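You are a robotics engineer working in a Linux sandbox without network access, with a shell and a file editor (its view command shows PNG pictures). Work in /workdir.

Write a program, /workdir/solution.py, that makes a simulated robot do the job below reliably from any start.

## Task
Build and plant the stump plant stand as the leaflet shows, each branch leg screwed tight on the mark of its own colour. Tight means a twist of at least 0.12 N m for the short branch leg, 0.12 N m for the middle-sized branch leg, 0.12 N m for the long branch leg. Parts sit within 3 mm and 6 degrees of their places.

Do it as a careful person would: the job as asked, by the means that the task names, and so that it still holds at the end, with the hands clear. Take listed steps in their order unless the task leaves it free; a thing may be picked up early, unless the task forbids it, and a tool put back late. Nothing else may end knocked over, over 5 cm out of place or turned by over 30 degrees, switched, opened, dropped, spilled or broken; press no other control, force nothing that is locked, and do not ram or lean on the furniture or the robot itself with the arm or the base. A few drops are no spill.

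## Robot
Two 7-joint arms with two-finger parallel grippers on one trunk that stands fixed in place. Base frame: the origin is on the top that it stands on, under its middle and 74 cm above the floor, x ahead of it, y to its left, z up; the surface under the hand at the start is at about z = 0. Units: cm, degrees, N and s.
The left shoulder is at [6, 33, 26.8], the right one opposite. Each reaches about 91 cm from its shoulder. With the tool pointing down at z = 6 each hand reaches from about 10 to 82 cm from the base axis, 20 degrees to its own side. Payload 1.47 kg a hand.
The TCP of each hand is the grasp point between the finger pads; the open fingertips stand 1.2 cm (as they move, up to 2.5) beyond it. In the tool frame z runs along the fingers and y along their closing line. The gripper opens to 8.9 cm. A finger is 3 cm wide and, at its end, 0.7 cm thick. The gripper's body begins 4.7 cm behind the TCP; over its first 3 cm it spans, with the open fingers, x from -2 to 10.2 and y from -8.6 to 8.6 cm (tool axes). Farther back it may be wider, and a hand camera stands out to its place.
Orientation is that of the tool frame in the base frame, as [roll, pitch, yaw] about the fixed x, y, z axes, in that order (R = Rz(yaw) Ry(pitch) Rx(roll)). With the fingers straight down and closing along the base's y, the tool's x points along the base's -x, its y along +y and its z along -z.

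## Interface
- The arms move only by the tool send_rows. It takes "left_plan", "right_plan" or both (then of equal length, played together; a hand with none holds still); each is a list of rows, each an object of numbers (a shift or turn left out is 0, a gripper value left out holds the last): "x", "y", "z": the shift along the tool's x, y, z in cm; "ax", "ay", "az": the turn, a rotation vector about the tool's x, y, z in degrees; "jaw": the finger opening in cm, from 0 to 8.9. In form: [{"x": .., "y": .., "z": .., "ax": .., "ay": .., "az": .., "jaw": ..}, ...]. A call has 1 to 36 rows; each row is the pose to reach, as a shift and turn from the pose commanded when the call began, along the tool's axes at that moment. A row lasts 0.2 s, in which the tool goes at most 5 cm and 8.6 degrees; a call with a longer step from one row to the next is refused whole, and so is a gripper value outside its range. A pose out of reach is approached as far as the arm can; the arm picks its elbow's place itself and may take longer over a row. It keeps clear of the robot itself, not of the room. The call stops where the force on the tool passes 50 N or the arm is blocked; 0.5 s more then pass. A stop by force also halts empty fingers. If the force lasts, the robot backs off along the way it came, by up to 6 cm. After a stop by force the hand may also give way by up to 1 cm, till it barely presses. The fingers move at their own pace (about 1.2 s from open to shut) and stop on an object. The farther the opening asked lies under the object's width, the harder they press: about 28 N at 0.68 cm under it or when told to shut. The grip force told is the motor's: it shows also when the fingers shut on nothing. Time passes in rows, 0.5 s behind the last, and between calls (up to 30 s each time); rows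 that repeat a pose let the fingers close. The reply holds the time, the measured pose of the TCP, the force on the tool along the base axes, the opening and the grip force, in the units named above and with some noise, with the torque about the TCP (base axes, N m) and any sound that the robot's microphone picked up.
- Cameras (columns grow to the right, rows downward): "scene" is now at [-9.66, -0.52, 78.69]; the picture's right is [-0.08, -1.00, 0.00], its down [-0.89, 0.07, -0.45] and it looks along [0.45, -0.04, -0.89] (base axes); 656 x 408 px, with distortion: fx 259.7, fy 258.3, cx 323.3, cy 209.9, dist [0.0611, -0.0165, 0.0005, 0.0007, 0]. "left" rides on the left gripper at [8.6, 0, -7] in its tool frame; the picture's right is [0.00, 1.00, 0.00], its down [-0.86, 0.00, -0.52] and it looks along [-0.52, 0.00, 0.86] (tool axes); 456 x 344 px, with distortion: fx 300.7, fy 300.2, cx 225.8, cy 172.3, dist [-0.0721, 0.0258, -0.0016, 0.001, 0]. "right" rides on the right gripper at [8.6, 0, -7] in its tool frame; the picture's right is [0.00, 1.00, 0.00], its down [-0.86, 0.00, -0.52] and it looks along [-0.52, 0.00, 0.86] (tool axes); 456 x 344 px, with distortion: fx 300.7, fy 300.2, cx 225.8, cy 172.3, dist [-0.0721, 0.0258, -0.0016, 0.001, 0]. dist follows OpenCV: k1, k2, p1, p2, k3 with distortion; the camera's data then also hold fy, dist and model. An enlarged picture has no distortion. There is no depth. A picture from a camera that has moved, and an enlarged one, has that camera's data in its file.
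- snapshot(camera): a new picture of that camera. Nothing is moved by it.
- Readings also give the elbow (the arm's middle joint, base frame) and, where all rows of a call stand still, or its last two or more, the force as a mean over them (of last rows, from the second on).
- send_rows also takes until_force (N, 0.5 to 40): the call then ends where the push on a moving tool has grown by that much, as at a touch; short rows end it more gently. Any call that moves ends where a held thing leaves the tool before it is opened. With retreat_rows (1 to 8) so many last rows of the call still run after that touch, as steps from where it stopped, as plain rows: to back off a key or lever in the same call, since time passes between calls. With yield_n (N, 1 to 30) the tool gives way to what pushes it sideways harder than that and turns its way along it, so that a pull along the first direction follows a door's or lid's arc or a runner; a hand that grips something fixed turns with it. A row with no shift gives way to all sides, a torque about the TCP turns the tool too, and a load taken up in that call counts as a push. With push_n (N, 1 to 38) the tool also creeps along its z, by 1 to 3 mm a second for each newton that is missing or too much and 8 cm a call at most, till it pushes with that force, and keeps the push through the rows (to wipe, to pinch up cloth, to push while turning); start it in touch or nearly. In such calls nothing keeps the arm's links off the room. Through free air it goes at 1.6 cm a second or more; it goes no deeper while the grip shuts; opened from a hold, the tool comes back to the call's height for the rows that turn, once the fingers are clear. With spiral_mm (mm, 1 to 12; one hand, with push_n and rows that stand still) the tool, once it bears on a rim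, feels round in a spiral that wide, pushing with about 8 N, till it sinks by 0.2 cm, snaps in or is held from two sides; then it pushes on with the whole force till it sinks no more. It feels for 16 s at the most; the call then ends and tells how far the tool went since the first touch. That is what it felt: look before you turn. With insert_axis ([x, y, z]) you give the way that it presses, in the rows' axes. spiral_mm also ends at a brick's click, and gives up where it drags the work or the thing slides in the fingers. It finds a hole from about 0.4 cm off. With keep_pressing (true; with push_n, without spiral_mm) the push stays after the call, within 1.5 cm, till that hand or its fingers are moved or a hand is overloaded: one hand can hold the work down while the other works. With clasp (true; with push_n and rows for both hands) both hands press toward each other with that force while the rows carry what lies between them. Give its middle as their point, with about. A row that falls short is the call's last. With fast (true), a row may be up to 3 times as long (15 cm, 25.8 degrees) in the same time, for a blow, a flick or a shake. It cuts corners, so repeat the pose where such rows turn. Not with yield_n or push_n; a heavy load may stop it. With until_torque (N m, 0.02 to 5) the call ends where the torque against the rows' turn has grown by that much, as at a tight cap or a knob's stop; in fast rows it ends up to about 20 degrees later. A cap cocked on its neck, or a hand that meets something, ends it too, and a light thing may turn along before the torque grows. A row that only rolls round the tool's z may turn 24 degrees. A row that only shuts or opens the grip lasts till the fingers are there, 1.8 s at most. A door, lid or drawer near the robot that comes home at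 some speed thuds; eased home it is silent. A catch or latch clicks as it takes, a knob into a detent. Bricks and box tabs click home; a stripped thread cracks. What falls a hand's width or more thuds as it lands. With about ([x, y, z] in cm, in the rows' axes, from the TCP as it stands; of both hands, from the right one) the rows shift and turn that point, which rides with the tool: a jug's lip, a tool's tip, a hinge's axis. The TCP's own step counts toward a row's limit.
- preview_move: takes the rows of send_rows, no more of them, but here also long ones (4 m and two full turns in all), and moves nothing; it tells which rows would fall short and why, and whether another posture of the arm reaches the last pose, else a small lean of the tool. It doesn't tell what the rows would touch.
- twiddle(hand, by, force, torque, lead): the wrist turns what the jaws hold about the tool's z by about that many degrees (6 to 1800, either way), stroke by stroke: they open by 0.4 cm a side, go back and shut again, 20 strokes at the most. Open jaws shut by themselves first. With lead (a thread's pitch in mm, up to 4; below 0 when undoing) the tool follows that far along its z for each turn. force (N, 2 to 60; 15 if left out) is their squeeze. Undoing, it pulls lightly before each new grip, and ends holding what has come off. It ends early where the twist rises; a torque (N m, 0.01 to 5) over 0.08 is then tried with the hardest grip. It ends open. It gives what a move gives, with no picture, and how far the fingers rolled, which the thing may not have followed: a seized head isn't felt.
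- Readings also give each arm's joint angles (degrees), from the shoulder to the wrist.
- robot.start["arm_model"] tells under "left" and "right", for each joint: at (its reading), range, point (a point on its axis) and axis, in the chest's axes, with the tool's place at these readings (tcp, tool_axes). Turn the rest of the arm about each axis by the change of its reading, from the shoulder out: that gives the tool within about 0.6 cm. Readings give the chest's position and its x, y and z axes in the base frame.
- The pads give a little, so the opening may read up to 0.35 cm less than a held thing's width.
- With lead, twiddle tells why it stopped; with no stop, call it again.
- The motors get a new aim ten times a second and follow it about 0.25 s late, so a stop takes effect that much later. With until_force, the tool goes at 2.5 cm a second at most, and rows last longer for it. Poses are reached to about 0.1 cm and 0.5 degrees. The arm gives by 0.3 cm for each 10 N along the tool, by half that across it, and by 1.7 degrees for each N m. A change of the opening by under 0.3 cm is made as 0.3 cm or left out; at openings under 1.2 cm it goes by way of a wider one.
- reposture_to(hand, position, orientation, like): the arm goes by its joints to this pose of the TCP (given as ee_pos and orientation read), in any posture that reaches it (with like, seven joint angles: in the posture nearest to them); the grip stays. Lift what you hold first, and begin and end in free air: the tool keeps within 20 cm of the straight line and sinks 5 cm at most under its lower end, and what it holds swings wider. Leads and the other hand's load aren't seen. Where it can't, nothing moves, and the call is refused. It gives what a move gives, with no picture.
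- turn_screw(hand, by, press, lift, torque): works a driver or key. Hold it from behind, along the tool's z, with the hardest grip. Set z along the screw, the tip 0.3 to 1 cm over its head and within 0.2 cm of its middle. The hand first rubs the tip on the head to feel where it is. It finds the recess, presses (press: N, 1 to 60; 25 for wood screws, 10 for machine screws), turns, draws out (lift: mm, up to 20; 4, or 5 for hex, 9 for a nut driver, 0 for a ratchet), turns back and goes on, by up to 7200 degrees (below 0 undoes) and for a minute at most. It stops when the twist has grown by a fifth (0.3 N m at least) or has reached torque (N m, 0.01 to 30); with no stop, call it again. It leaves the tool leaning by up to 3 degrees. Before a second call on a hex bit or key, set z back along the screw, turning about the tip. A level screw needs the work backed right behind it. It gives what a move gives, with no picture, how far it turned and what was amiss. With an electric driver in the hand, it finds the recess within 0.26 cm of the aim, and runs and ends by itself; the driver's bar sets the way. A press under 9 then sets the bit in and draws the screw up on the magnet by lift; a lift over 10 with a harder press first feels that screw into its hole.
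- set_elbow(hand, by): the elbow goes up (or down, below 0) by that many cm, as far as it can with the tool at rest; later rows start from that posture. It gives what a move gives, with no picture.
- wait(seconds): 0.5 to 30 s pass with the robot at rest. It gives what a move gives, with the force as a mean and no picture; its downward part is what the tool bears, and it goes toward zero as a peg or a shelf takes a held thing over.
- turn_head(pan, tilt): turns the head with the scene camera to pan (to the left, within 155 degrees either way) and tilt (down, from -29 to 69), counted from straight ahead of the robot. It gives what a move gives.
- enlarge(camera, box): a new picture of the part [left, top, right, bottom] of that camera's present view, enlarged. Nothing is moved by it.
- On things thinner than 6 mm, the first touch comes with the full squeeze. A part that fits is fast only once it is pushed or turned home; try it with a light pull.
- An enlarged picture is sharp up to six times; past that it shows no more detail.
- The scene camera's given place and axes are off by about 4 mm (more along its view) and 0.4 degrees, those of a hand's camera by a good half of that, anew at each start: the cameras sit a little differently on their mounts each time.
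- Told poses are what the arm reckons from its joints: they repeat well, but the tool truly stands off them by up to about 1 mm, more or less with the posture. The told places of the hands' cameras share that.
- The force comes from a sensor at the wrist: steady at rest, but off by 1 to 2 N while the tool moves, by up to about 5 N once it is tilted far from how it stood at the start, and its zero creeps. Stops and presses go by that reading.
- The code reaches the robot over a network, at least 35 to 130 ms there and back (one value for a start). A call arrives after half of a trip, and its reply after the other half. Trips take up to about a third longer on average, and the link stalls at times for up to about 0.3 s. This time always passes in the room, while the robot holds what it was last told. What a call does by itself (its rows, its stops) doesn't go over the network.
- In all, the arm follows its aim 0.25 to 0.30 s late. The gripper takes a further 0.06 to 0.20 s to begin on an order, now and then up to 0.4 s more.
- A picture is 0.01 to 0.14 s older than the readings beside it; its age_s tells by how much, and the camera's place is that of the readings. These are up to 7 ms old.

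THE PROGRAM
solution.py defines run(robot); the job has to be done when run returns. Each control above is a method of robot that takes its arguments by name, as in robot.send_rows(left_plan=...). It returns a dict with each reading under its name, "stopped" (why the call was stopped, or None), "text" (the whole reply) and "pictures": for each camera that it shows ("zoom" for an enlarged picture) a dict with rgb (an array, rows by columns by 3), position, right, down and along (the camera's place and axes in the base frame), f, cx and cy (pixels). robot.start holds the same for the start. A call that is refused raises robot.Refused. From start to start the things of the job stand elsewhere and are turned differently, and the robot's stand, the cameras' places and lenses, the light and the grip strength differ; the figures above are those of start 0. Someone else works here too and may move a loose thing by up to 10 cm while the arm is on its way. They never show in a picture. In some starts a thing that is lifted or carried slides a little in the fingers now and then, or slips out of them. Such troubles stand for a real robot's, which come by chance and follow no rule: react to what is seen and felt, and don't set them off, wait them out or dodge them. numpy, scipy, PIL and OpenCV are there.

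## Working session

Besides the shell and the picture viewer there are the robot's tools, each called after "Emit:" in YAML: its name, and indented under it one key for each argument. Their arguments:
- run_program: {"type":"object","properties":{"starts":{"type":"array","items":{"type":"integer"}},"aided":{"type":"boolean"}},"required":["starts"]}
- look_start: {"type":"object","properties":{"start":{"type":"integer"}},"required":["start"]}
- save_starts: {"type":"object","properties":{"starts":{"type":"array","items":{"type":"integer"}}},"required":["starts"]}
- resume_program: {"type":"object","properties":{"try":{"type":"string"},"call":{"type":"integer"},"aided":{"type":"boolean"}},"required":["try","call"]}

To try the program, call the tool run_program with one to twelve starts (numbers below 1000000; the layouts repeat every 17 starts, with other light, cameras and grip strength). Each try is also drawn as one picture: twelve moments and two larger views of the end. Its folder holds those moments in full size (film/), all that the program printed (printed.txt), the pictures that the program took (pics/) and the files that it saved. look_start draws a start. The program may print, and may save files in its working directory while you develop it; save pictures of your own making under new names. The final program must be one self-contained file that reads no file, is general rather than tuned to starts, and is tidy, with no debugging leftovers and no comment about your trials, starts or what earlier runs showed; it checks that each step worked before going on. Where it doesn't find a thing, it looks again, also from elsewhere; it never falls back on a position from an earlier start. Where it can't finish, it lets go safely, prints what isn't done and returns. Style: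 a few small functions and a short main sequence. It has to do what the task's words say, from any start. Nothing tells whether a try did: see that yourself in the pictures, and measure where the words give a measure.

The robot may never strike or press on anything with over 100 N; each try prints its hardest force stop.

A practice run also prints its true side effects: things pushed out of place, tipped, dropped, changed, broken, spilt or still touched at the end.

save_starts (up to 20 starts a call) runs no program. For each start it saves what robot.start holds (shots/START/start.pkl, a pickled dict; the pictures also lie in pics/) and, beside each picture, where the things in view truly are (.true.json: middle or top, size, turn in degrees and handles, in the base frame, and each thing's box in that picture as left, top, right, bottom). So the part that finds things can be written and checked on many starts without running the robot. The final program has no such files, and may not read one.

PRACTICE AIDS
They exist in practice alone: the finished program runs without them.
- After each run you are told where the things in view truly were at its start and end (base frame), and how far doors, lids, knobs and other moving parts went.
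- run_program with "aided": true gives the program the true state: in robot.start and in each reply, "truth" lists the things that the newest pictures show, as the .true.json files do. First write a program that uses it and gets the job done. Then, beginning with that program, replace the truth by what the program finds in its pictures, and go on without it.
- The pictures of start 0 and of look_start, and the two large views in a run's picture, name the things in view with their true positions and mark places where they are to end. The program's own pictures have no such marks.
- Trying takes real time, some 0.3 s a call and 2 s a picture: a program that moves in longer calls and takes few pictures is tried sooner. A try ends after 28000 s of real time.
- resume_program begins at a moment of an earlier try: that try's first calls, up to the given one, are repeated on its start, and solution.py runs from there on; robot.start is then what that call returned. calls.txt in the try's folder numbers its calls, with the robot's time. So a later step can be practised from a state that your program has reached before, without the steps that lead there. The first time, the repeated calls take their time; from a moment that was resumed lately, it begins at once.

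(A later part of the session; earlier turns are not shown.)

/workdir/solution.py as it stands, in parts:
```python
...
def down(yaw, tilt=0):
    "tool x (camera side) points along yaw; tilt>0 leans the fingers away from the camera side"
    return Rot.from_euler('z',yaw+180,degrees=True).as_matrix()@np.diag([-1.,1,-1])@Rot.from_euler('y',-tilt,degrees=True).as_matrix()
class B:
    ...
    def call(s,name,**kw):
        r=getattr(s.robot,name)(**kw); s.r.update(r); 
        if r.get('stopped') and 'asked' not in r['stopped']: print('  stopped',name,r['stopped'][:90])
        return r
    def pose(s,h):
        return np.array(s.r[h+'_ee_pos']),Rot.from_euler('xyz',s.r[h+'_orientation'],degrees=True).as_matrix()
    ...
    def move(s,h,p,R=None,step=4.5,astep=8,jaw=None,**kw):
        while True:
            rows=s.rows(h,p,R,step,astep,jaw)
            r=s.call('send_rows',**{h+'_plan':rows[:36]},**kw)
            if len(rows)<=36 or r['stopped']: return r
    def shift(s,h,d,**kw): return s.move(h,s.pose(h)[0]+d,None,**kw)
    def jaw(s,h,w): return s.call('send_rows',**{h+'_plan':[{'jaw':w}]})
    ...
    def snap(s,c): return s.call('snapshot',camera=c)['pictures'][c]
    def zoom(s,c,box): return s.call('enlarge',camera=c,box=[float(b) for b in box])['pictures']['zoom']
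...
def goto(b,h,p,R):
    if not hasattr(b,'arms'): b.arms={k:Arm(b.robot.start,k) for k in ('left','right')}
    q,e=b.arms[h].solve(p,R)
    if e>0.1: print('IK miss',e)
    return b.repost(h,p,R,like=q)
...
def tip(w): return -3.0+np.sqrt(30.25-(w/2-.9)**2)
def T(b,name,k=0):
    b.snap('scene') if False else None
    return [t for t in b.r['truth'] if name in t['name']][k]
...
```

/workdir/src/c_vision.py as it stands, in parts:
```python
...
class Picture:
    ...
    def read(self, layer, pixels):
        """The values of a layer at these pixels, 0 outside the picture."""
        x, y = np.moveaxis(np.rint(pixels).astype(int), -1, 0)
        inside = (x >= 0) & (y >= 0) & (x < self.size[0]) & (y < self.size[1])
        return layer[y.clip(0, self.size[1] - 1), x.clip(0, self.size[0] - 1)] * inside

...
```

```bash
cd /workdir && sed -n '38,200p' runs/010_start5/solution.py; tail -30 runs/010_start5/calls.txt | cut -c1-160; tail -40 runs/010_start5/log.txt | cut -c1-220; tail -30 runs/010_start5/printed.txt | cut -c1-250
```

```text
    def zoom(s,c,box): return s.call('enlarge',camera=c,box=[float(b) for b in box])['pictures']['zoom']
    def show(s,h,tag=''):
        r=s.r; print(tag,'t',r['time_s'],r[h+'_ee_pos'],r[h+'_orientation'],'F',r[h+'_ft_force'],'T',r[h+'_ft_torque'],'w',r[h+'_grip_width'],r[h+'_grip_force'],'q',r[h+'_joint angles'])
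    def truth(s,name): return [t for t in s.r['truth'] if name in t['name']]
def project(pic,P):
    d=np.asarray(P,float)-pic['position']; z=d@pic['along']; x=d@pic['right']/z; y=d@pic['down']/z
    if 'dist' in pic:
        k1,k2,p1,p2,k3=pic['dist']; r2=x*x+y*y; g=1+k1*r2+k2*r2*r2+k3*r2**3
        x,y=x*g+2*p1*x*y+p2*(r2+2*x*x), y*g+p1*(r2+2*y*y)+2*p2*x*y
    return np.stack([pic['f']*x+pic['cx'],pic.get('fy',pic['f'])*y+pic['cy']],-1)
def extra(r):
    return [l for l in r['text'].split('\n') if not any(l.startswith(k) for k in ('left_','right_','chest','head','time_s'))]
def rodr(a,t):
    K=np.array([[0,-a[2],a[1]],[a[2],0,-a[0]],[-a[1],a[0],0]])
    return np.eye(3)+np.sin(t)[:,None,None]*K+(1-np.cos(t))[:,None,None]*(K@K)
class Arm:
    def __init__(s,start,h):
        m=start['arm_model'][h]; c=np.array(start['chest position']); A=np.array(start['chest axes']).T
        s.at=np.array(m['at']); s.lo,s.hi=np.array(m['range']).T
        s.pt=np.array(m['point'])@A.T+c; s.ax=np.array([unit(a) for a in m['axis']])@A.T
        s.tcp=A@np.array(m['tcp'])+c; s.Rt=A@np.array(m['tool_axes']).T; s.sign=np.sign(s.ax[0][2])
    def fk(s,q):
        q=np.radians(np.atleast_2d(q)-s.at); n=len(q)
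        R=np.tile(np.eye(3),(n,1,1)); t=np.zeros((n,3)); P=[];A=[]
        for i in range(7):
            p=R@s.pt[i]+t; P.append(p); A.append(R@s.ax[i])
            R=R@rodr(s.ax[i],q[:,i]); t=p-R@s.pt[i]
        return R@s.tcp+t,R@s.Rt,np.stack(P,1),np.stack(A,1)
    def ik(s,p,R,q,it=60,pull=0.0):
        q=np.array(np.atleast_2d(q),float); q0=q.copy()
        for k in range(it):
            x,Q,P,A=s.fk(q)
            e=np.c_[p-x,20*Rot.from_matrix(R@Q.transpose(0,2,1)).as_rotvec()]
            J=np.concatenate([np.cross(A,x[:,None]-P),20*A],2).transpose(0,2,1)
            Ji=J.transpose(0,2,1)@np.linalg.inv(J@J.transpose(0,2,1)+1.0*np.eye(6))
            d=np.degrees((Ji@e[...,None])[...,0])
            if pull and k<it-10:
                w=np.zeros_like(q); w[:,[2,4]]=-pull*q[:,[2,4]]
                d+=w-(Ji@J@w[...,None])[...,0]
            d*=np.minimum(1,20/np.abs(d).max(1,keepdims=True).clip(1e-9))
            q=np.clip(q+d,s.lo+2,s.hi-2)
        return q,np.linalg.norm(e,axis=1)
    def solve(s,p,R):
        az=np.degrees(np.arctan2(p[1]-s.pt[0][1],p[0]-s.pt[0][0]))*s.sign
        seeds=np.array([[az,0,0,110,0,70,q7] for q7 in (-120,0,120)],float)
        q,e=s.ik(np.array(p,float),R,seeds,pull=0.3)
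        k=np.argmin(e*100+np.abs(q[:,[2,4]]).sum(1)); return q[k],e[k]
def goto(b,h,p,R):
    if not hasattr(b,'arms'): b.arms={k:Arm(b.robot.start,k) for k in ('left','right')}
    q,e=b.arms[h].solve(p,R)
    if e>0.1: print('IK miss',e)
    return b.repost(h,p,R,like=q)
def aim(target,dist,yaw,tilt):
    "tool pose whose camera sees target in the picture's middle"
    R=down(yaw,tilt); return np.array(target,float)-R@(np.array([8.6,0,-7])+dist*np.array([-.518,0,.856])),R
def tip(w): return -3.0+np.sqrt(30.25-(w/2-.9)**2)
def T(b,name,k=0):
    b.snap('scene') if False else None
    return [t for t in b.r['truth'] if name in t['name']][k]
def studs(t):
    c=t['centre']; return {n:np.array([c[0]+5*np.cos(np.radians(t['yaw']+a)),c[1]+5*np.sin(np.radians(t['yaw']+a)),5.0]) for n,a in (('short',-90),('middle',30),('long',150))}
def roll(b,h,deg,step=15,**kw):
    n=int(np.ceil(abs(deg)/step)); return b.call('send_rows',**{h+'_plan':[{'az':deg*i/n} for i in range(1,n+1)]},**kw)
def run(robot):
    import sys; sys.stdout=open('log.txt','w',buffering=1)
    b=B(robot); t0=time.time(); h='left'
    b.jaw(h,4); b.shift(h,[0,0,12]); b.snap('scene')
    st=T(b,'stump'); s=np.array(T(b,'long')['centre']); s[2]=0; tr=list(b.r['truth'])
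    def sh(tag): r=b.r; print(tag,r['time_s'],np.round(b.pose(h)[0]-s,2),r[h+'_orientation'],r[h+'_ft_force'],r[h+'_ft_torque'],r[h+'_grip_width'],r[h+'_grip_force'])
    def near(name):
        b.snap(h); c=[t for t in b.r['truth'] if name in t['name']]; t=min(c,key=lambda t:np.linalg.norm(np.array(t['centre'])-b.pose(h)[0])); print('   ',t['name'],np.round(t['centre']-s,2),t['yaw'],t['tilt'],t['foot_top_z']); return t
    def spiral(push,rad=.25):
        rows=[]
        for i in range(1,25):
            r=min(rad,rad*i/12) if i<22 else rad*(24-i)/3; a=i*np.pi/4
            rows.append({'x':r*np.cos(a),'y':r*np.sin(a)})
        r=b.call('send_rows',**{h+'_plan':rows},push_n=push); sh('spiral'); print(extra(r)[1:])
    def job(name,c,yaw,w,ztip,yaw2,z0,off=(0,0),sp=True):
        R=down(yaw); z=ztip+tip(w)
        goto(b,h,[c[0],c[1],26],R); b.jaw(h,w+1.6); b.move(h,[c[0],c[1],z+6],R); b.snap(h); b.move(h,[c[0],c[1],z],R); b.jaw(h,0); sh('grip')
        b.move(h,[c[0],c[1],26],R); near(name)
        R=down(yaw2); p=s+[off[0],off[1],0]; goto(b,h,p+[0,0,z0+z+5],R); b.move(h,p+[0,0,z0+z+1.5],R); sh('over'); near(name)
        b.move(h,p+[0,0,z0+z-1.5],R,step=.15,until_force=3); sh('touch'); print('bottom at',b.pose(h)[0][2]-z)
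        if sp: spiral(3); print('bottom at',b.pose(h)[0][2]-z); near(name)
        for f in (8,20) if 'slice' in name else (4,):
            r=b.call('send_rows',**{h+'_plan':[{}]*4},push_n=f); sh('push'); print('bottom at',b.pose(h)[0][2]-z,extra(r)[1:])
        b.jaw(h,w+1.5); b.shift(h,[0,0,10]); near(name)
    def get(name,k=0): return [t for t in tr if name in t['name']][k]
    t=get('slice'); rad=st['yaw']+150
    job('slice',t['centre'],t['yaw'],5.8,.4,rad-90,13.3,off=(.15,0))
    goto(b,h,[25,25,35],down(0)); h='right'
    job('saucer',get('saucer',2)['centre'],0,5.2,.6,rad,15,off=(.25,0))
    job('yellow',get('yellow')['centre'],-50,4.8,2.4,rad,15.6,sp=False)
    job('column',get('column')['centre'],-150,2.3,4.6,rad,16,off=(.2,0),sp=False)
    b.shift(h,[0,0,5]); goto(b,h,[30,-45,35],down(0)); h='left'
    t=get('middle'); c=np.array(t['centre']); yaw=t['yaw']
    ax=np.array([np.cos(np.radians(yaw)),np.sin(np.radians(yaw)),0])
    R=down(yaw+180,-35); g=c+ax*.3; p=g-R[:,2]*1.3+R[:,0]*.75
    goto(b,h,p+[0,0,15],R); b.jaw(h,4); b.move(h,p+[0,0,3],R); b.snap(h); b.move(h,p,R,step=.5,until_force=5); sh('at'); b.jaw(h,0); sh('grip'); 
    p0,R0=b.pose(h); b.shift(h,[0,0,10]); near('middle')
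    foot=R0.T@(c-ax*3.35-p0); print(foot)
    R=down(-40,55); print(R@R0.T@ax); F=np.array([25,8,0.]); goto(b,h,F+[0,0,8]-R@foot,R); near('middle'); b.move(h,F+[0,0,1]-R@foot,R)
    b.move(h,F+[0,0,-.5]-R@foot,R,step=.15,until_force=3); sh('touch'); near('middle'); b.jaw(h,4); b.shift(h,-R[:,2]*6); near('middle')
    print('real',time.time()-t0,b.r['time_s'])
118 176.0 s send_rows
119 177.4 s send_rows
120 179.1 s send_rows
121 179.1 s snapshot
122 183.1 s reposture_to
123 183.8 s send_rows
124 183.8 s snapshot
125 188.4 s send_rows
126 189.8 s send_rows
127 191.3 s send_rows
128 192.5 s send_rows
129 192.5 s snapshot
130 193.5 s send_rows
131 195.8 s reposture_to
132 198.4 s reposture_to
133 199.7 s send_rows
134 200.9 s send_rows
135 200.9 s snapshot
136 201.9 s send_rows
137 203.3 s send_rows
138 204.6 s send_rows
139 204.6 s snapshot
140 207.5 s reposture_to
141 207.6 s snapshot
142 208.5 s send_rows
143 210.5 s send_rows
144 210.6 s snapshot
145 212.2 s send_rows
146 213.1 s send_rows
147 213.1 s snapshot
    pot saucer [  7.5 -23.5  24. ] -74.0 0 [23.1, 24.8]
over 134.9 [ 2.100e-01 -1.000e-02  1.937e+01] [-179.8, 0.1, 57.0] [0.2, -0.5, 0.0] [0.06, 0.04, 0.0] 5.03 22.7
    pot saucer [ 0.1 -0.1 17.3] -17.0 1 [16.4, 18.1]
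touch 139.1 [ 0.26  0.05 17.18] [-179.8, 0.2, 56.9] [0.1, -0.6, 1.2] [0.05, 0.05, 0.01] 5.03 22.8
bottom at 14.349321267751192
spiral 144.4 [2.900e-01 1.000e-02 1.717e+01] [-179.7, 0.2, 56.9] [-0.1, 0.0, 1.4] [0.07, 0.06, 0.0] 5.03 22.3
[]
bottom at 14.339321267751194
    pot saucer [ 0.2  0.  15.1] -17.0 1 [14.3, 15.9]
push 145.8 [ 0.31  0.03 17.17] [-179.8, 0.1, 56.9] [-0.4, -0.8, 3.2] [0.06, 0.05, 0.0] 5.03 22.2
bottom at 14.339321267751194 []
    pot saucer [ 0.3  0.  15.1] -17.0 0 [14.3, 15.9]
grip 156.0 [ 13.56 -15.46   4.76] [-179.9, -0.2, -49.6] [0.1, -0.3, 0.5] [0.05, 0.03, 0.0] 4.73 23.9
    yellow thumb pot [ 13.5 -15.6  23.2] 122.0 0 [21.1, 25.3]
over 160.6 [-0.05 -0.03 21.87] [180.0, -0.1, 56.8] [0.3, -0.4, 0.1] [0.06, 0.04, -0.01] 4.67 22.1
    yellow thumb pot [ 0.   0.  19.1] -135.0 0 [17.0, 21.2]
touch 164.7 [ 0.05  0.04 19.64] [180.0, 0.0, 57.3] [0.3, -0.5, 1.1] [0.06, 0.04, 0.0] 4.67 22.1
bottom at 14.948497377870819
push 166.0 [ 0.09  0.08 19.62] [180.0, 0.0, 57.3] [-0.6, -1.2, 4.5] [0.02, 0.03, -0.01] 4.67 22.4
bottom at 14.92849737787082 []
    yellow thumb pot [ 0.1  0.1 16.9] -134.0 0 [14.8, 19.0]
grip 177.4 [11.46  2.27  7.06] [180.0, 0.3, -150.0] [0.9, -1.2, 0.5] [0.14, 0.13, 0.09] 2.07 23.5
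    column cactus [11.5  2.3 23. ] 16.0 0 [19.0, 27.0]
over 183.8 [2.000e-01 1.000e-02 2.458e+01] [180.0, -0.1, 56.8] [-0.2, 0.0, 0.2] [0.02, -0.02, 0.01] 2.07 24.2
    column cactus [ 0.2  0.  21.5] -137.0 0 [17.5, 25.5]
touch 188.4 [ 0.23 -0.08 21.57] [-179.8, 0.0, 56.7] [0.3, -0.4, 0.1] [0.06, 0.05, 0.0] 2.07 23.6
bottom at 14.475684756041023
push 189.8 [ 0.26 -0.04 21.35] [-179.7, 0.1, 56.7] [-0.7, -1.4, 4.3] [-0.03, 0.12, -0.01] 2.07 23.6
bottom at 14.255684756041024 []
    column cactus [ 0.2  0.  18.3] -137.0 0 [14.3, 22.3]
at 201.9 [-9.54 21.06  5.58] [-180.0, -34.8, 26.2] [-0.6, 0.1, 1.2] [-0.01, -0.02, -0.02] 3.96 0.1
grip 203.3 [-9.54 21.06  5.57] [-180.0, -34.8, 26.2] [-0.3, 0.0, 0.5] [-0.01, 0.01, -0.01] 0.0 17.1
    middle-sized branch leg [-10.7  24.7   1.1] -66.0 90 [-0.2, 2.4]
[ 0.61093809 -0.00938575  5.86820349]
[-4.30230349e-04  4.91772793e-03  9.99987815e-01]
    middle-sized branch leg [-10.7  24.7   1.1] -66.0 90 [-0.2, 2.4]
touch 210.5 [-1.67 12.62  4.11] [-180.0, 55.0, -40.0] [0.5, -0.5, 0.6] [-0.02, -0.02, -0.08] 0.0 17.6
    middle-sized branch leg [-10.7  24.7   1.1] -66.0 90 [-0.2, 2.4]
    middle-sized branch leg [-10.7  24.7   1.1] -66.0 90 [-0.2, 2.4]
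real 156.7120397090912 213.1
```

View /workdir/runs/010_start5/film.png

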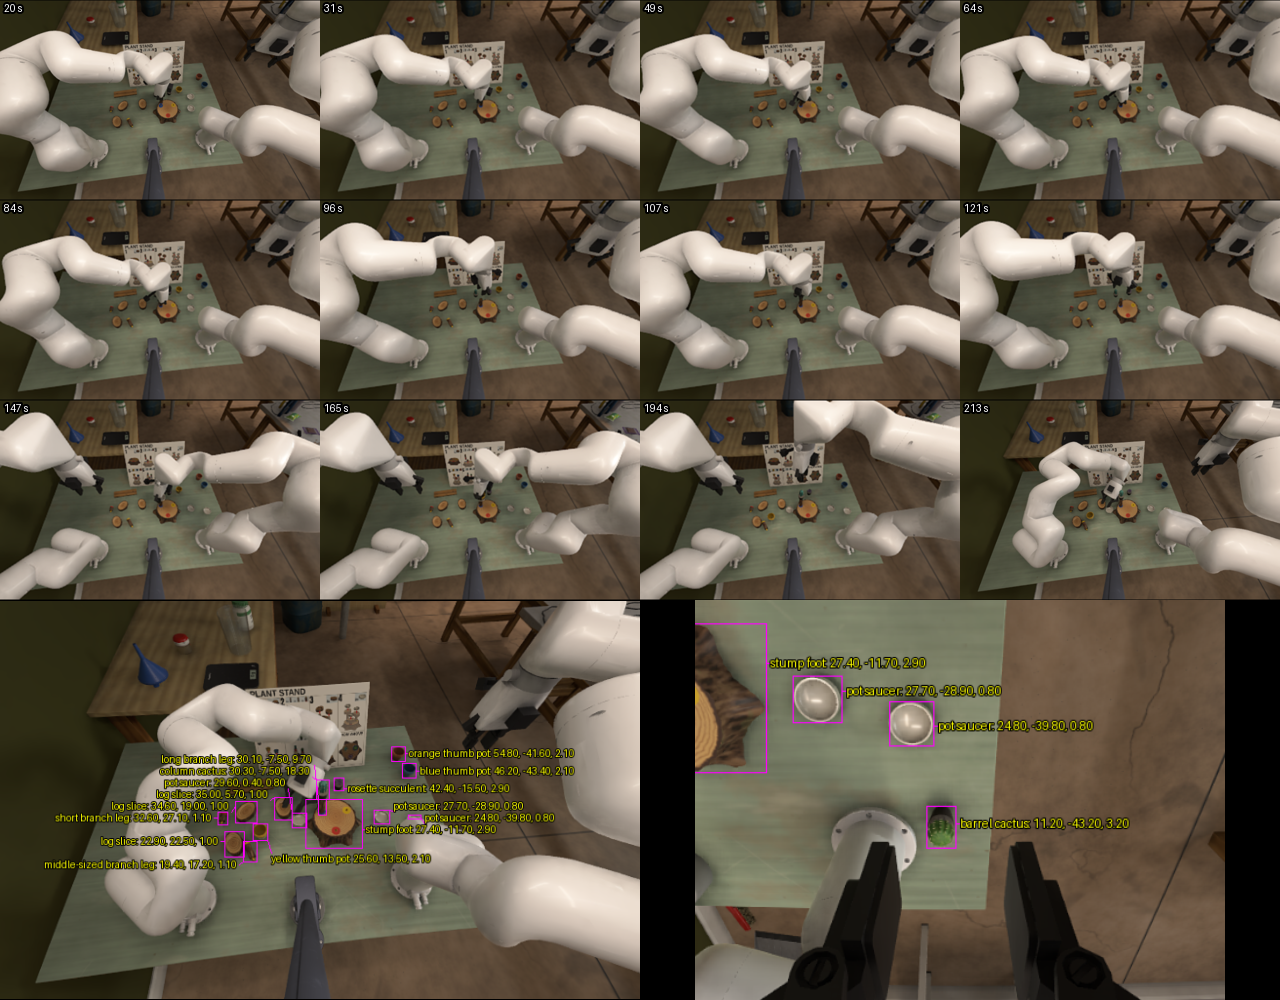

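```bash
cd /workdir && head -22 runs/010_start5/log.txt | cut -c1-200; sed -n '60,72p' runs/010_start5/calls.txt; python3 - <<'E'
s=open('runs/010_start5/solution.py').read()
head=s[:s.index('def run(robot):')]
body='''
def run(robot):
    import sys; sys.stdout=open('log.txt','w',buffering=1)
    b=B(robot); t0=time.time(); h='left'; pics=[]
    b.jaw(h,4); b.shift(h,[0,0,12]); b.snap('scene')
    st=T(b,'stump'); s=np.array(T(b,'long')['centre']); s[2]=0; tr=list(b.r['truth'])
    def sh(tag): r=b.r; print(tag,r['time_s'],np.round(b.pose(h)[0]-s,2).tolist(),r[h+'_ft_force'],r[h+'_ft_torque'],r[h+'_grip_width'],r[h+'_grip_force'])
    def near(name):
        p=b.zoom(h,[0,0,456,344]); pics.append((name,h,p,{k:v for k,v in b.r.items() if k!='pictures'})); b.snap(h); c=[t for t in b.r['truth'] if name in t['name']]
        if not c: print('   not in truth',name); return
        t=min(c,key=lambda t:np.linalg.norm(np.array(t['centre'])-b.pose(h)[0])); print('   ',t['name'],np.round(t['centre']-s,2).tolist(),t['yaw'],t['tilt'],t['foot_top_z']); return t
    def job(name,t,yaw,w,zg,yaw2,z0,offs,push=4):
        for k in range(3):
            c=t['centre']; R=down(yaw if yaw is not None else t['yaw']); z=zg+tip(w)
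            goto(b,h,[c[0],c[1],26],R); b.jaw(h,w+1.6); b.move(h,[c[0],c[1],z+6],R); near(name); b.move(h,[c[0],c[1],z],R); b.jaw(h,0); sh('grip')
            b.move(h,[c[0],c[1],26],R); t=near(name) or t
            if b.r[h+'_grip_width']>1: break
        R=down(yaw2); goto(b,h,s+[0,0,z0+z+5],R); b.move(h,s+[0,0,z0+z+3],R); sh('over'); near(name)
        for off in offs:
            p=s+[off[0],off[1],0]; b.move(h,p+[0,0,z0+z+offs[0][2]],R)
            b.move(h,p+[0,0,z0+z-1.5],R,step=.12,until_force=3); print(off,'bottom at %.2f'%(b.pose(h)[0][2]-z),end=' '); sh('touch')
            r=b.call('send_rows',**{h+'_plan':[{}]*4},push_n=push); print('   bottom at %.2f'%(b.pose(h)[0][2]-z),end=' '); sh('push')
            if off is not offs[-1]: b.shift(h,[0,0,offs[0][2]])
        near(name); b.jaw(h,w+1.5); b.shift(h,[0,0,10]); near(name)
    def get(name,k=0): return [t for t in tr if name in t['name']][k]
    t=get('slice'); rad=st['yaw']+150
    job('slice',t,None,5.8,.4,rad-90,13.3,[(.5,0,1.6),(.35,0),(.25,0),(.15,0),(0,0)],push=6)
    goto(b,h,[25,25,35],down(0)); h='right'
    job('saucer',get('saucer',2),0,5.2,.6,rad,15,[(.6,0,1),(.4,0),(.25,0),(.12,0),(0,0)])
    job('yellow',get('yellow'),-50,4.8,2.4,rad,15.6,[(.9,0,1.5),(.6,0),(.35,0),(0,0)])
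    job('column',get('column'),-150,2.3,4.6,rad,16,[(.5,0,4),(.2,0)])
    b.shift(h,[0,0,5]); goto(b,h,[30,-45,35],down(0)); h='left'
    t=get('middle'); c=np.array(t['centre']); yaw=t['yaw']
    ax=np.array([np.cos(np.radians(yaw)),np.sin(np.radians(yaw)),0])
    R=down(yaw+180,-35); g=c+ax*.3; p=g-R[:,2]*1.5-R[:,0]*.75*np.sign(-R[2,0])
    goto(b,h,p+[0,0,15],R); b.jaw(h,4); b.move(h,p+[0,0,3],R); near('middle'); b.move(h,p,R,step=.5,until_force=5); sh('at'); b.jaw(h,0); sh('grip'); 
    p0,R0=b.pose(h); b.shift(h,[0,0,10]); near('middle')
    foot=R0.T@(c-ax*3.35-p0); print(foot)
    R=down(-40,55); print(R@R0.T@ax); F=np.array([25,8,0.]); goto(b,h,F+[0,0,8]-R@foot,R); near('middle'); b.move(h,F+[0,0,1]-R@foot,R)
    b.move(h,F+[0,0,-.5]-R@foot,R,step=.15,until_force=3); sh('touch'); near('middle'); b.jaw(h,4); b.shift(h,-R[:,2]*6); near('middle')
    print('real',time.time()-t0,b.r['time_s']); pickle.dump(pics,open('pics.pkl','wb'))
'''
open('solution.py','w').write(head+body)
E
```

```text
grip 103.5 [ 4.62 12.57  2.47] [-179.9, -0.1, 6.1] [-0.1, 0.1, 0.3] [-0.03, -0.05, -0.03] 5.8 23.5
  stopped send_rows stopped in row 5 (left hand): the held thing left the tool; the commanded pose is now the 
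    log slice [ 4.8 13.   1. ] 11.0 0 [0.0, 2.0]
over 106.9 [ 0.2   0.03 17.38] [-179.9, 0.1, -33.1] [0.0, 0.0, 0.6] [-0.01, -0.01, -0.01] 0.0 18.2
    log slice [ 4.8 13.   1. ] 11.0 0 [0.0, 2.0]
touch 108.8 [ 0.16  0.06 16.76] [-179.9, 0.0, -33.1] [-0.3, 0.6, 0.8] [-0.04, 0.0, 0.0] 0.0 17.7
bottom at 14.236524617020203
spiral 114.1 [ 0.2   0.17 16.75] [-179.9, 0.1, -33.0] [-0.9, 1.7, 3.7] [0.04, -0.02, -0.03] 0.0 18.3
[]
bottom at 14.226524617020202
    log slice [ 4.8 13.   1. ] 11.0 0 [0.0, 2.0]
push 115.5 [ 0.2   0.17 16.75] [-179.9, 0.1, -33.0] [-2.1, 4.1, 7.8] [0.07, 0.05, -0.03] 0.0 18.4
bottom at 14.226524617020202 []
push 116.9 [ 0.2   0.16 16.74] [-179.9, 0.1, -33.1] [-5.6, 9.8, 19.4] [0.18, 0.13, -0.07] 0.0 18.1
bottom at 14.2165246170202 []
    log slice [ 4.8 13.   1. ] 11.0 0 [0.0, 2.0]
grip 130.6 [  7.6  -23.47   2.86] [180.0, -0.1, 0.0] [0.1, -0.1, 0.7] [0.04, 0.01, 0.01] 5.08 23.9
    pot saucer [  7.5 -23.5  24. ] -74.0 0 [23.1, 24.8]
over 134.9 [ 2.100e-01 -1.000e-02  1.937e+01] [-179.8, 0.1, 57.0] [0.2, -0.5, 0.0] [0.06, 0.04, 0.0] 5.03 22.7
    pot saucer [ 0.1 -0.1 17.3] -17.0 1 [16.4, 18.1]
touch 139.1 [ 0.26  0.05 17.18] [-179.8, 0.2, 56.9] [0.1, -0.6, 1.2] [0.05, 0.05, 0.01] 5.03 22.8
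bottom at 14.349321267751192
60 97.7 s reposture_to
61 99.1 s send_rows
62 100.6 s send_rows
63 100.6 s snapshot
64 101.6 s send_rows
65 103.5 s send_rows
66 104.9 s send_rows
67 104.9 s snapshot
68 106.2 s reposture_to
69 106.9 s send_rows
70 107.0 s snapshot
71 108.8 s send_rows
72 114.1 s send_rows
```

```bash
cd /workdir && sed -n '52,61p' runs/010_start5/calls.txt
```

```text
52 88.8 s send_rows
53 90.0 s send_rows
54 91.1 s send_rows
55 92.3 s send_rows
56 93.5 s send_rows
57 94.6 s send_rows
58 95.8 s send_rows
59 95.8 s snapshot
60 97.7 s reposture_to
61 99.1 s send_rows
```

Emit:
resume_program:
  try: "010_start5"
  call: 56
  aided: true

```text
start 5: the program ran to its end; ended at 277 s after 167 calls; force stops 0; side effects: none; picture: runs/018_start5/film.png
truly, at the start (base frame, cm): stump foot middle [27.3, -11.8, 2.9], turned -93.0 degrees; log slice middle [34.8, 5.1, 1.0], turned 6.0 degrees; pot saucer middle [27.7, -28.9, 0.8], turned 15.0 degrees; orange thumb pot middle [54.8, -41.6, 2.1], turned 70.0 degrees; rosette succulent middle [42.4, -15.5, 2.9], turned -64.0 degrees; log slice middle [22.9, 22.5, 1.0], turned 17.0 degrees; pot saucer middle [24.8, -39.8, 0.8], turned -132.0 degrees; blue thumb pot middle [46.2, -43.4, 2.1], turned 159.0 degrees; log slice middle [34.6, 19.0, 1.0], turned -40.0 degrees; pot saucer middle [37.7, -31.0, 0.8], turned -78.0 degrees; yellow thumb pot middle [43.6, -23.0, 2.1], turned 123.0 degrees; column cactus middle [41.6, -5.2, 4.0], turned 16.0 degrees; short branch leg middle [32.6, 27.1, 1.1], turned 172.0 degrees; middle-sized branch leg middle [21.0, 13.8, 1.1], turned -154.0 degrees; long branch leg middle [45.6, 23.7, 5.9], turned -86.0 degrees; plant stand leaflet middle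 [61.6, -6.8, 13.3], turned -90.0 degrees
truly, at the end (base frame, cm): stump foot middle [27.4, -11.7, 2.9], turned -93.0 degrees; log slice middle [30.1, -7.5, 14.2], turned -35.0 degrees; pot saucer middle [27.7, -28.9, 0.8], turned 15.0 degrees; orange thumb pot middle [54.8, -41.6, 2.1], turned 70.0 degrees; rosette succulent middle [42.4, -15.5, 2.9], turned -64.0 degrees; log slice middle [22.9, 22.5, 1.0], turned 17.0 degrees; pot saucer middle [24.8, -39.8, 0.8], turned -132.0 degrees; blue thumb pot middle [46.2, -43.4, 2.1], turned 159.0 degrees; barrel cactus middle [11.2, -43.2, 3.2], turned -2.0 degrees; log slice middle [34.6, 19.0, 1.0], turned -40.0 degrees; pot saucer middle [30.2, -7.5, 15.6], turned -20.0 degrees; yellow thumb pot middle [30.3, -7.5, 17.4], turned -134.0 degrees; column cactus middle [30.3, -7.6, 19.9], turned -137.0 degrees; short branch leg middle [32.6, 27.1, 1.1], turned 172.0 degrees; middle-sized branch leg middle [24.9, 7.9, 3.4], turned -40.0 degrees; long branch leg middle [30.1, -7.5, 9.7], turned -86.0 degrees
```

```bash
cd /workdir && cut -c1-170 runs/018_start5/log.txt; python3 - <<'E'
import pickle,cv2,numpy as np
P=pickle.load(open('runs/018_start5/pics.pkl','rb')); print(len(P),P[0][2]['rgb'].shape,P[0][2]['f'])
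ims=[cv2.resize(p['rgb'],(330,249),interpolation=cv2.INTER_AREA) for n,h,p,r in P]
while len(ims)%5: ims.append(ims[0]*0)
cv2.imwrite('/tmp/m.png',np.vstack([np.hstack(ims[i:i+5]) for i in range(0,len(ims),5)])[...,::-1])
E
```

```text
    log slice [4.7, 12.6, 1.0] 6.0 0 [0.0, 2.0]
grip 103.5 [4.66, 12.56, 2.46] [-0.1, 0.0, 0.6] [-0.04, 0.0, -0.01] 5.8 23.4
    log slice [4.8, 12.6, 24.6] 6.0 0 [23.6, 25.6]
over 107.4 [0.04, 0.04, 18.88] [-0.4, -0.1, -0.7] [0.02, -0.07, 0.0] 5.8 23.7
    log slice [0.1, 0.0, 17.4] -33.0 0 [16.4, 18.4]
(0.5, 0, 1.6) bottom at 14.26 touch 110.2 [0.47, -0.02, 16.78] [-0.1, 0.0, 0.5] [0.0, -0.02, -0.01] 5.8 23.3
   bottom at 14.26 push 111.6 [0.5, -0.05, 16.78] [-1.4, 2.0, 6.1] [0.04, 0.02, -0.02] 5.8 23.5
(0.35, 0) bottom at 14.26 touch 115.4 [0.38, -0.1, 16.78] [-0.2, 0.4, 0.9] [0.01, 0.01, 0.0] 5.8 22.7
   bottom at 14.25 push 116.8 [0.4, -0.14, 16.77] [0.3, 0.2, 5.0] [-0.01, 0.02, -0.01] 5.8 23.4
(0.25, 0) bottom at 14.26 touch 120.7 [0.31, -0.04, 16.78] [-0.1, 0.4, 0.8] [-0.02, 0.02, -0.01] 5.8 23.9
   bottom at 14.26 push 122.1 [0.33, -0.05, 16.78] [-1.1, 0.4, 5.4] [0.01, 0.04, -0.01] 5.8 24.0
(0.15, 0) bottom at 14.02 touch 126.2 [0.09, -0.01, 16.54] [-1.3, 0.3, -0.1] [-0.02, -0.01, -0.01] 5.8 23.5
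   bottom at 13.98 push 127.5 [0.08, -0.04, 16.5] [-4.6, 3.5, 6.1] [0.09, 0.1, -0.02] 5.8 23.1
(0, 0) bottom at 13.16 touch 133.2 [0.02, -0.03, 15.68] [-0.3, 0.6, 0.7] [-0.03, -0.01, -0.02] 5.8 23.7
   bottom at 13.16 push 134.6 [0.02, -0.04, 15.68] [-1.5, 2.5, 4.7] [-0.01, -0.02, -0.01] 5.8 23.5
    log slice [0.1, -0.1, 14.2] -34.0 0 [13.2, 15.2]
    log slice [0.0, -0.1, 14.2] -34.0 0 [13.2, 15.2]
    pot saucer [7.6, -23.5, 0.8] -78.0 0 [0.0, 1.6]
grip 146.2 [7.6, -23.5, 2.83] [0.4, -0.3, 0.3] [0.05, 0.06, -0.01] 5.08 23.3
    pot saucer [7.5, -23.4, 23.9] -77.0 0 [23.1, 24.8]
over 150.4 [0.03, -0.06, 20.87] [0.0, -0.4, 0.3] [0.07, -0.02, 0.0] 5.03 22.8
    pot saucer [0.0, 0.0, 18.5] -18.0 1 [17.6, 19.3]
(0.6, 0, 1) bottom at 15.54 touch 153.4 [0.65, 0.04, 18.37] [0.2, -0.5, 0.9] [0.05, 0.02, 0.01] 5.03 22.3
   bottom at 15.52 push 154.7 [0.7, 0.07, 18.35] [0.2, -0.7, 4.0] [-0.01, 0.01, 0.0] 5.03 23.2
(0.4, 0) bottom at 15.53 touch 158.2 [0.45, 0.0, 18.36] [0.0, -0.5, 0.9] [0.07, 0.03, 0.01] 5.03 22.7
   bottom at 15.49 push 159.6 [0.46, 0.04, 18.32] [1.4, -0.6, 3.8] [0.01, -0.04, 0.0] 5.03 22.7
(0.25, 0) bottom at 15.39 touch 163.3 [0.27, 0.05, 18.22] [-0.5, -0.8, 0.6] [0.06, 0.07, 0.0] 5.03 21.9
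   bottom at 15.36 push 164.6 [0.29, 0.09, 18.19] [-0.9, -1.2, 3.7] [0.08, 0.06, 0.01] 5.03 22.5
(0.12, 0) bottom at 15.15 touch 168.5 [0.14, 0.02, 17.98] [-0.4, -0.5, 0.8] [0.07, -0.03, 0.0] 5.03 22.5
   bottom at 15.14 push 169.9 [0.14, 0.03, 17.97] [-0.7, -1.2, 3.2] [0.01, 0.08, 0.01] 5.03 22.4
(0, 0) bottom at 15.16 touch 173.9 [-0.03, 0.01, 17.99] [0.1, -0.6, 1.0] [0.08, 0.05, 0.0] 5.03 23.3
   bottom at 15.15 push 175.3 [-0.01, 0.04, 17.98] [-0.6, -1.6, 4.7] [0.0, 0.11, -0.01] 5.03 22.5
    pot saucer [0.0, 0.0, 15.6] -18.0 1 [14.8, 16.4]
    pot saucer [0.0, 0.0, 15.6] -18.0 0 [14.8, 16.4]
    yellow thumb pot [13.5, -15.5, 2.1] 123.0 0 [0.0, 4.1]
grip 186.0 [13.44, -15.42, 4.7] [0.0, -0.2, 0.3] [0.03, 0.02, 0.0] 4.76 23.0
    yellow thumb pot [13.6, -15.6, 23.3] 123.0 0 [21.3, 25.4]
over 190.9 [0.1, 0.02, 23.33] [0.2, 0.1, 0.2] [0.0, 0.03, 0.01] 4.76 23.2
    yellow thumb pot [0.2, 0.1, 20.7] -130.0 0 [18.6, 22.7]
(0.9, 0, 1.5) bottom at 16.39 touch 194.0 [0.91, 0.03, 21.08] [0.4, -0.4, 0.9] [0.1, 0.08, 0.0] 4.76 23.3
   bottom at 16.35 push 195.4 [0.91, 0.07, 21.04] [0.7, -0.8, 4.1] [0.06, -0.05, 0.0] 4.76 23.1
(0.6, 0) bottom at 15.63 touch 200.6 [0.52, -0.02, 20.32] [-0.6, -0.8, 0.2] [0.07, 0.09, -0.01] 4.76 23.3
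   bottom at 15.55 push 201.9 [0.53, 0.02, 20.24] [-1.4, -1.4, 3.1] [0.05, 0.12, -0.01] 4.76 23.4
(0.35, 0) bottom at 15.40 touch 207.3 [0.29, 0.02, 20.09] [-0.8, -0.6, 1.0] [-0.01, 0.03, 0.02] 4.76 23.5
   bottom at 15.38 push 208.7 [0.28, 0.02, 20.07] [-1.2, -1.0, 3.1] [-0.03, 0.06, 0.02] 4.76 23.3
(0, 0) bottom at 15.33 touch 214.2 [0.01, 0.01, 20.02] [0.1, -0.4, 1.0] [0.07, 0.02, 0.01] 4.76 23.5
   bottom at 15.32 push 215.6 [0.04, 0.04, 20.01] [-0.8, -1.3, 4.7] [0.03, 0.05, 0.01] 4.76 23.1
    yellow thumb pot [0.1, 0.2, 17.4] -130.0 0 [15.3, 19.5]
    yellow thumb pot [0.1, 0.2, 17.4] -130.0 0 [15.4, 19.5]
    column cactus [11.5, 2.3, 4.0] 16.0 0 [0.0, 8.0]
grip 227.3 [11.64, 2.29, 7.87] [0.2, -4.3, 16.4] [-0.19, 1.41, 0.38] 2.07 24.3
    column cactus [10.9, 2.3, 21.4] 14.0 3 [17.3, 25.5]
over 233.8 [0.04, -0.02, 26.16] [0.6, -0.5, 0.2] [0.1, 0.08, 0.0] 2.07 23.8
    column cactus [0.0, 0.0, 22.2] -138.0 2 [18.2, 26.3]
(0.5, 0, 4) bottom at 16.65 touch 241.2 [0.49, 0.07, 23.74] [-0.2, -0.3, 1.2] [0.07, 0.02, 0.01] 2.07 23.6
   bottom at 16.64 push 242.6 [0.52, 0.11, 23.73] [-0.8, -1.2, 4.5] [0.06, 0.06, 0.0] 2.07 24.1
(0.2, 0) bottom at 16.66 touch 251.1 [0.28, 0.03, 23.75] [-0.1, -0.3, 1.3] [0.07, -0.02, -0.01] 2.07 23.9
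   bottom at 16.64 push 252.5 [0.28, 0.04, 23.73] [0.7, 0.1, 3.1] [0.09, -0.01, 0.0] 2.07 24.1
    column cactus [0.2, 0.0, 19.9] -138.0 2 [15.8, 23.9]
    column cactus [0.2, -0.1, 19.9] -137.0 0 [15.9, 23.9]
    middle-sized branch leg [-9.1, 21.3, 1.1] -154.0 90 [0.0, 2.2]
at 265.9 [-9.57, 20.96, 2.87] [-0.2, 0.1, 1.1] [-0.04, 0.0, -0.04] 3.96 0.1
grip 267.3 [-9.6, 20.93, 2.95] [-1.4, 1.0, 4.4] [0.03, 0.03, -0.03] 2.19 23.8
    middle-sized branch leg [-8.9, 21.3, 11.0] 125.0 90 [9.9, 12.1]
[ 2.1907965  -0.1262652   3.78339133]
[-2.13994243e-03  1.63309563e-04  9.99997697e-01]
    middle-sized branch leg [-5.1, 15.3, 11.3] -40.0 0 [8.0, 14.7]
touch 275.0 [-3.83, 14.26, 4.2] [0.8, -0.4, -0.6] [0.01, 0.06, -0.06] 2.19 23.9
    middle-sized branch leg [-5.2, 15.4, 3.5] -40.0 0 [0.2, 6.9]
    middle-sized branch leg [-5.2, 15.4, 3.4] -40.0 0 [0.0, 6.7]
real 278.2754576206207 277.2
25 (347, 456, 3) 286.2
```

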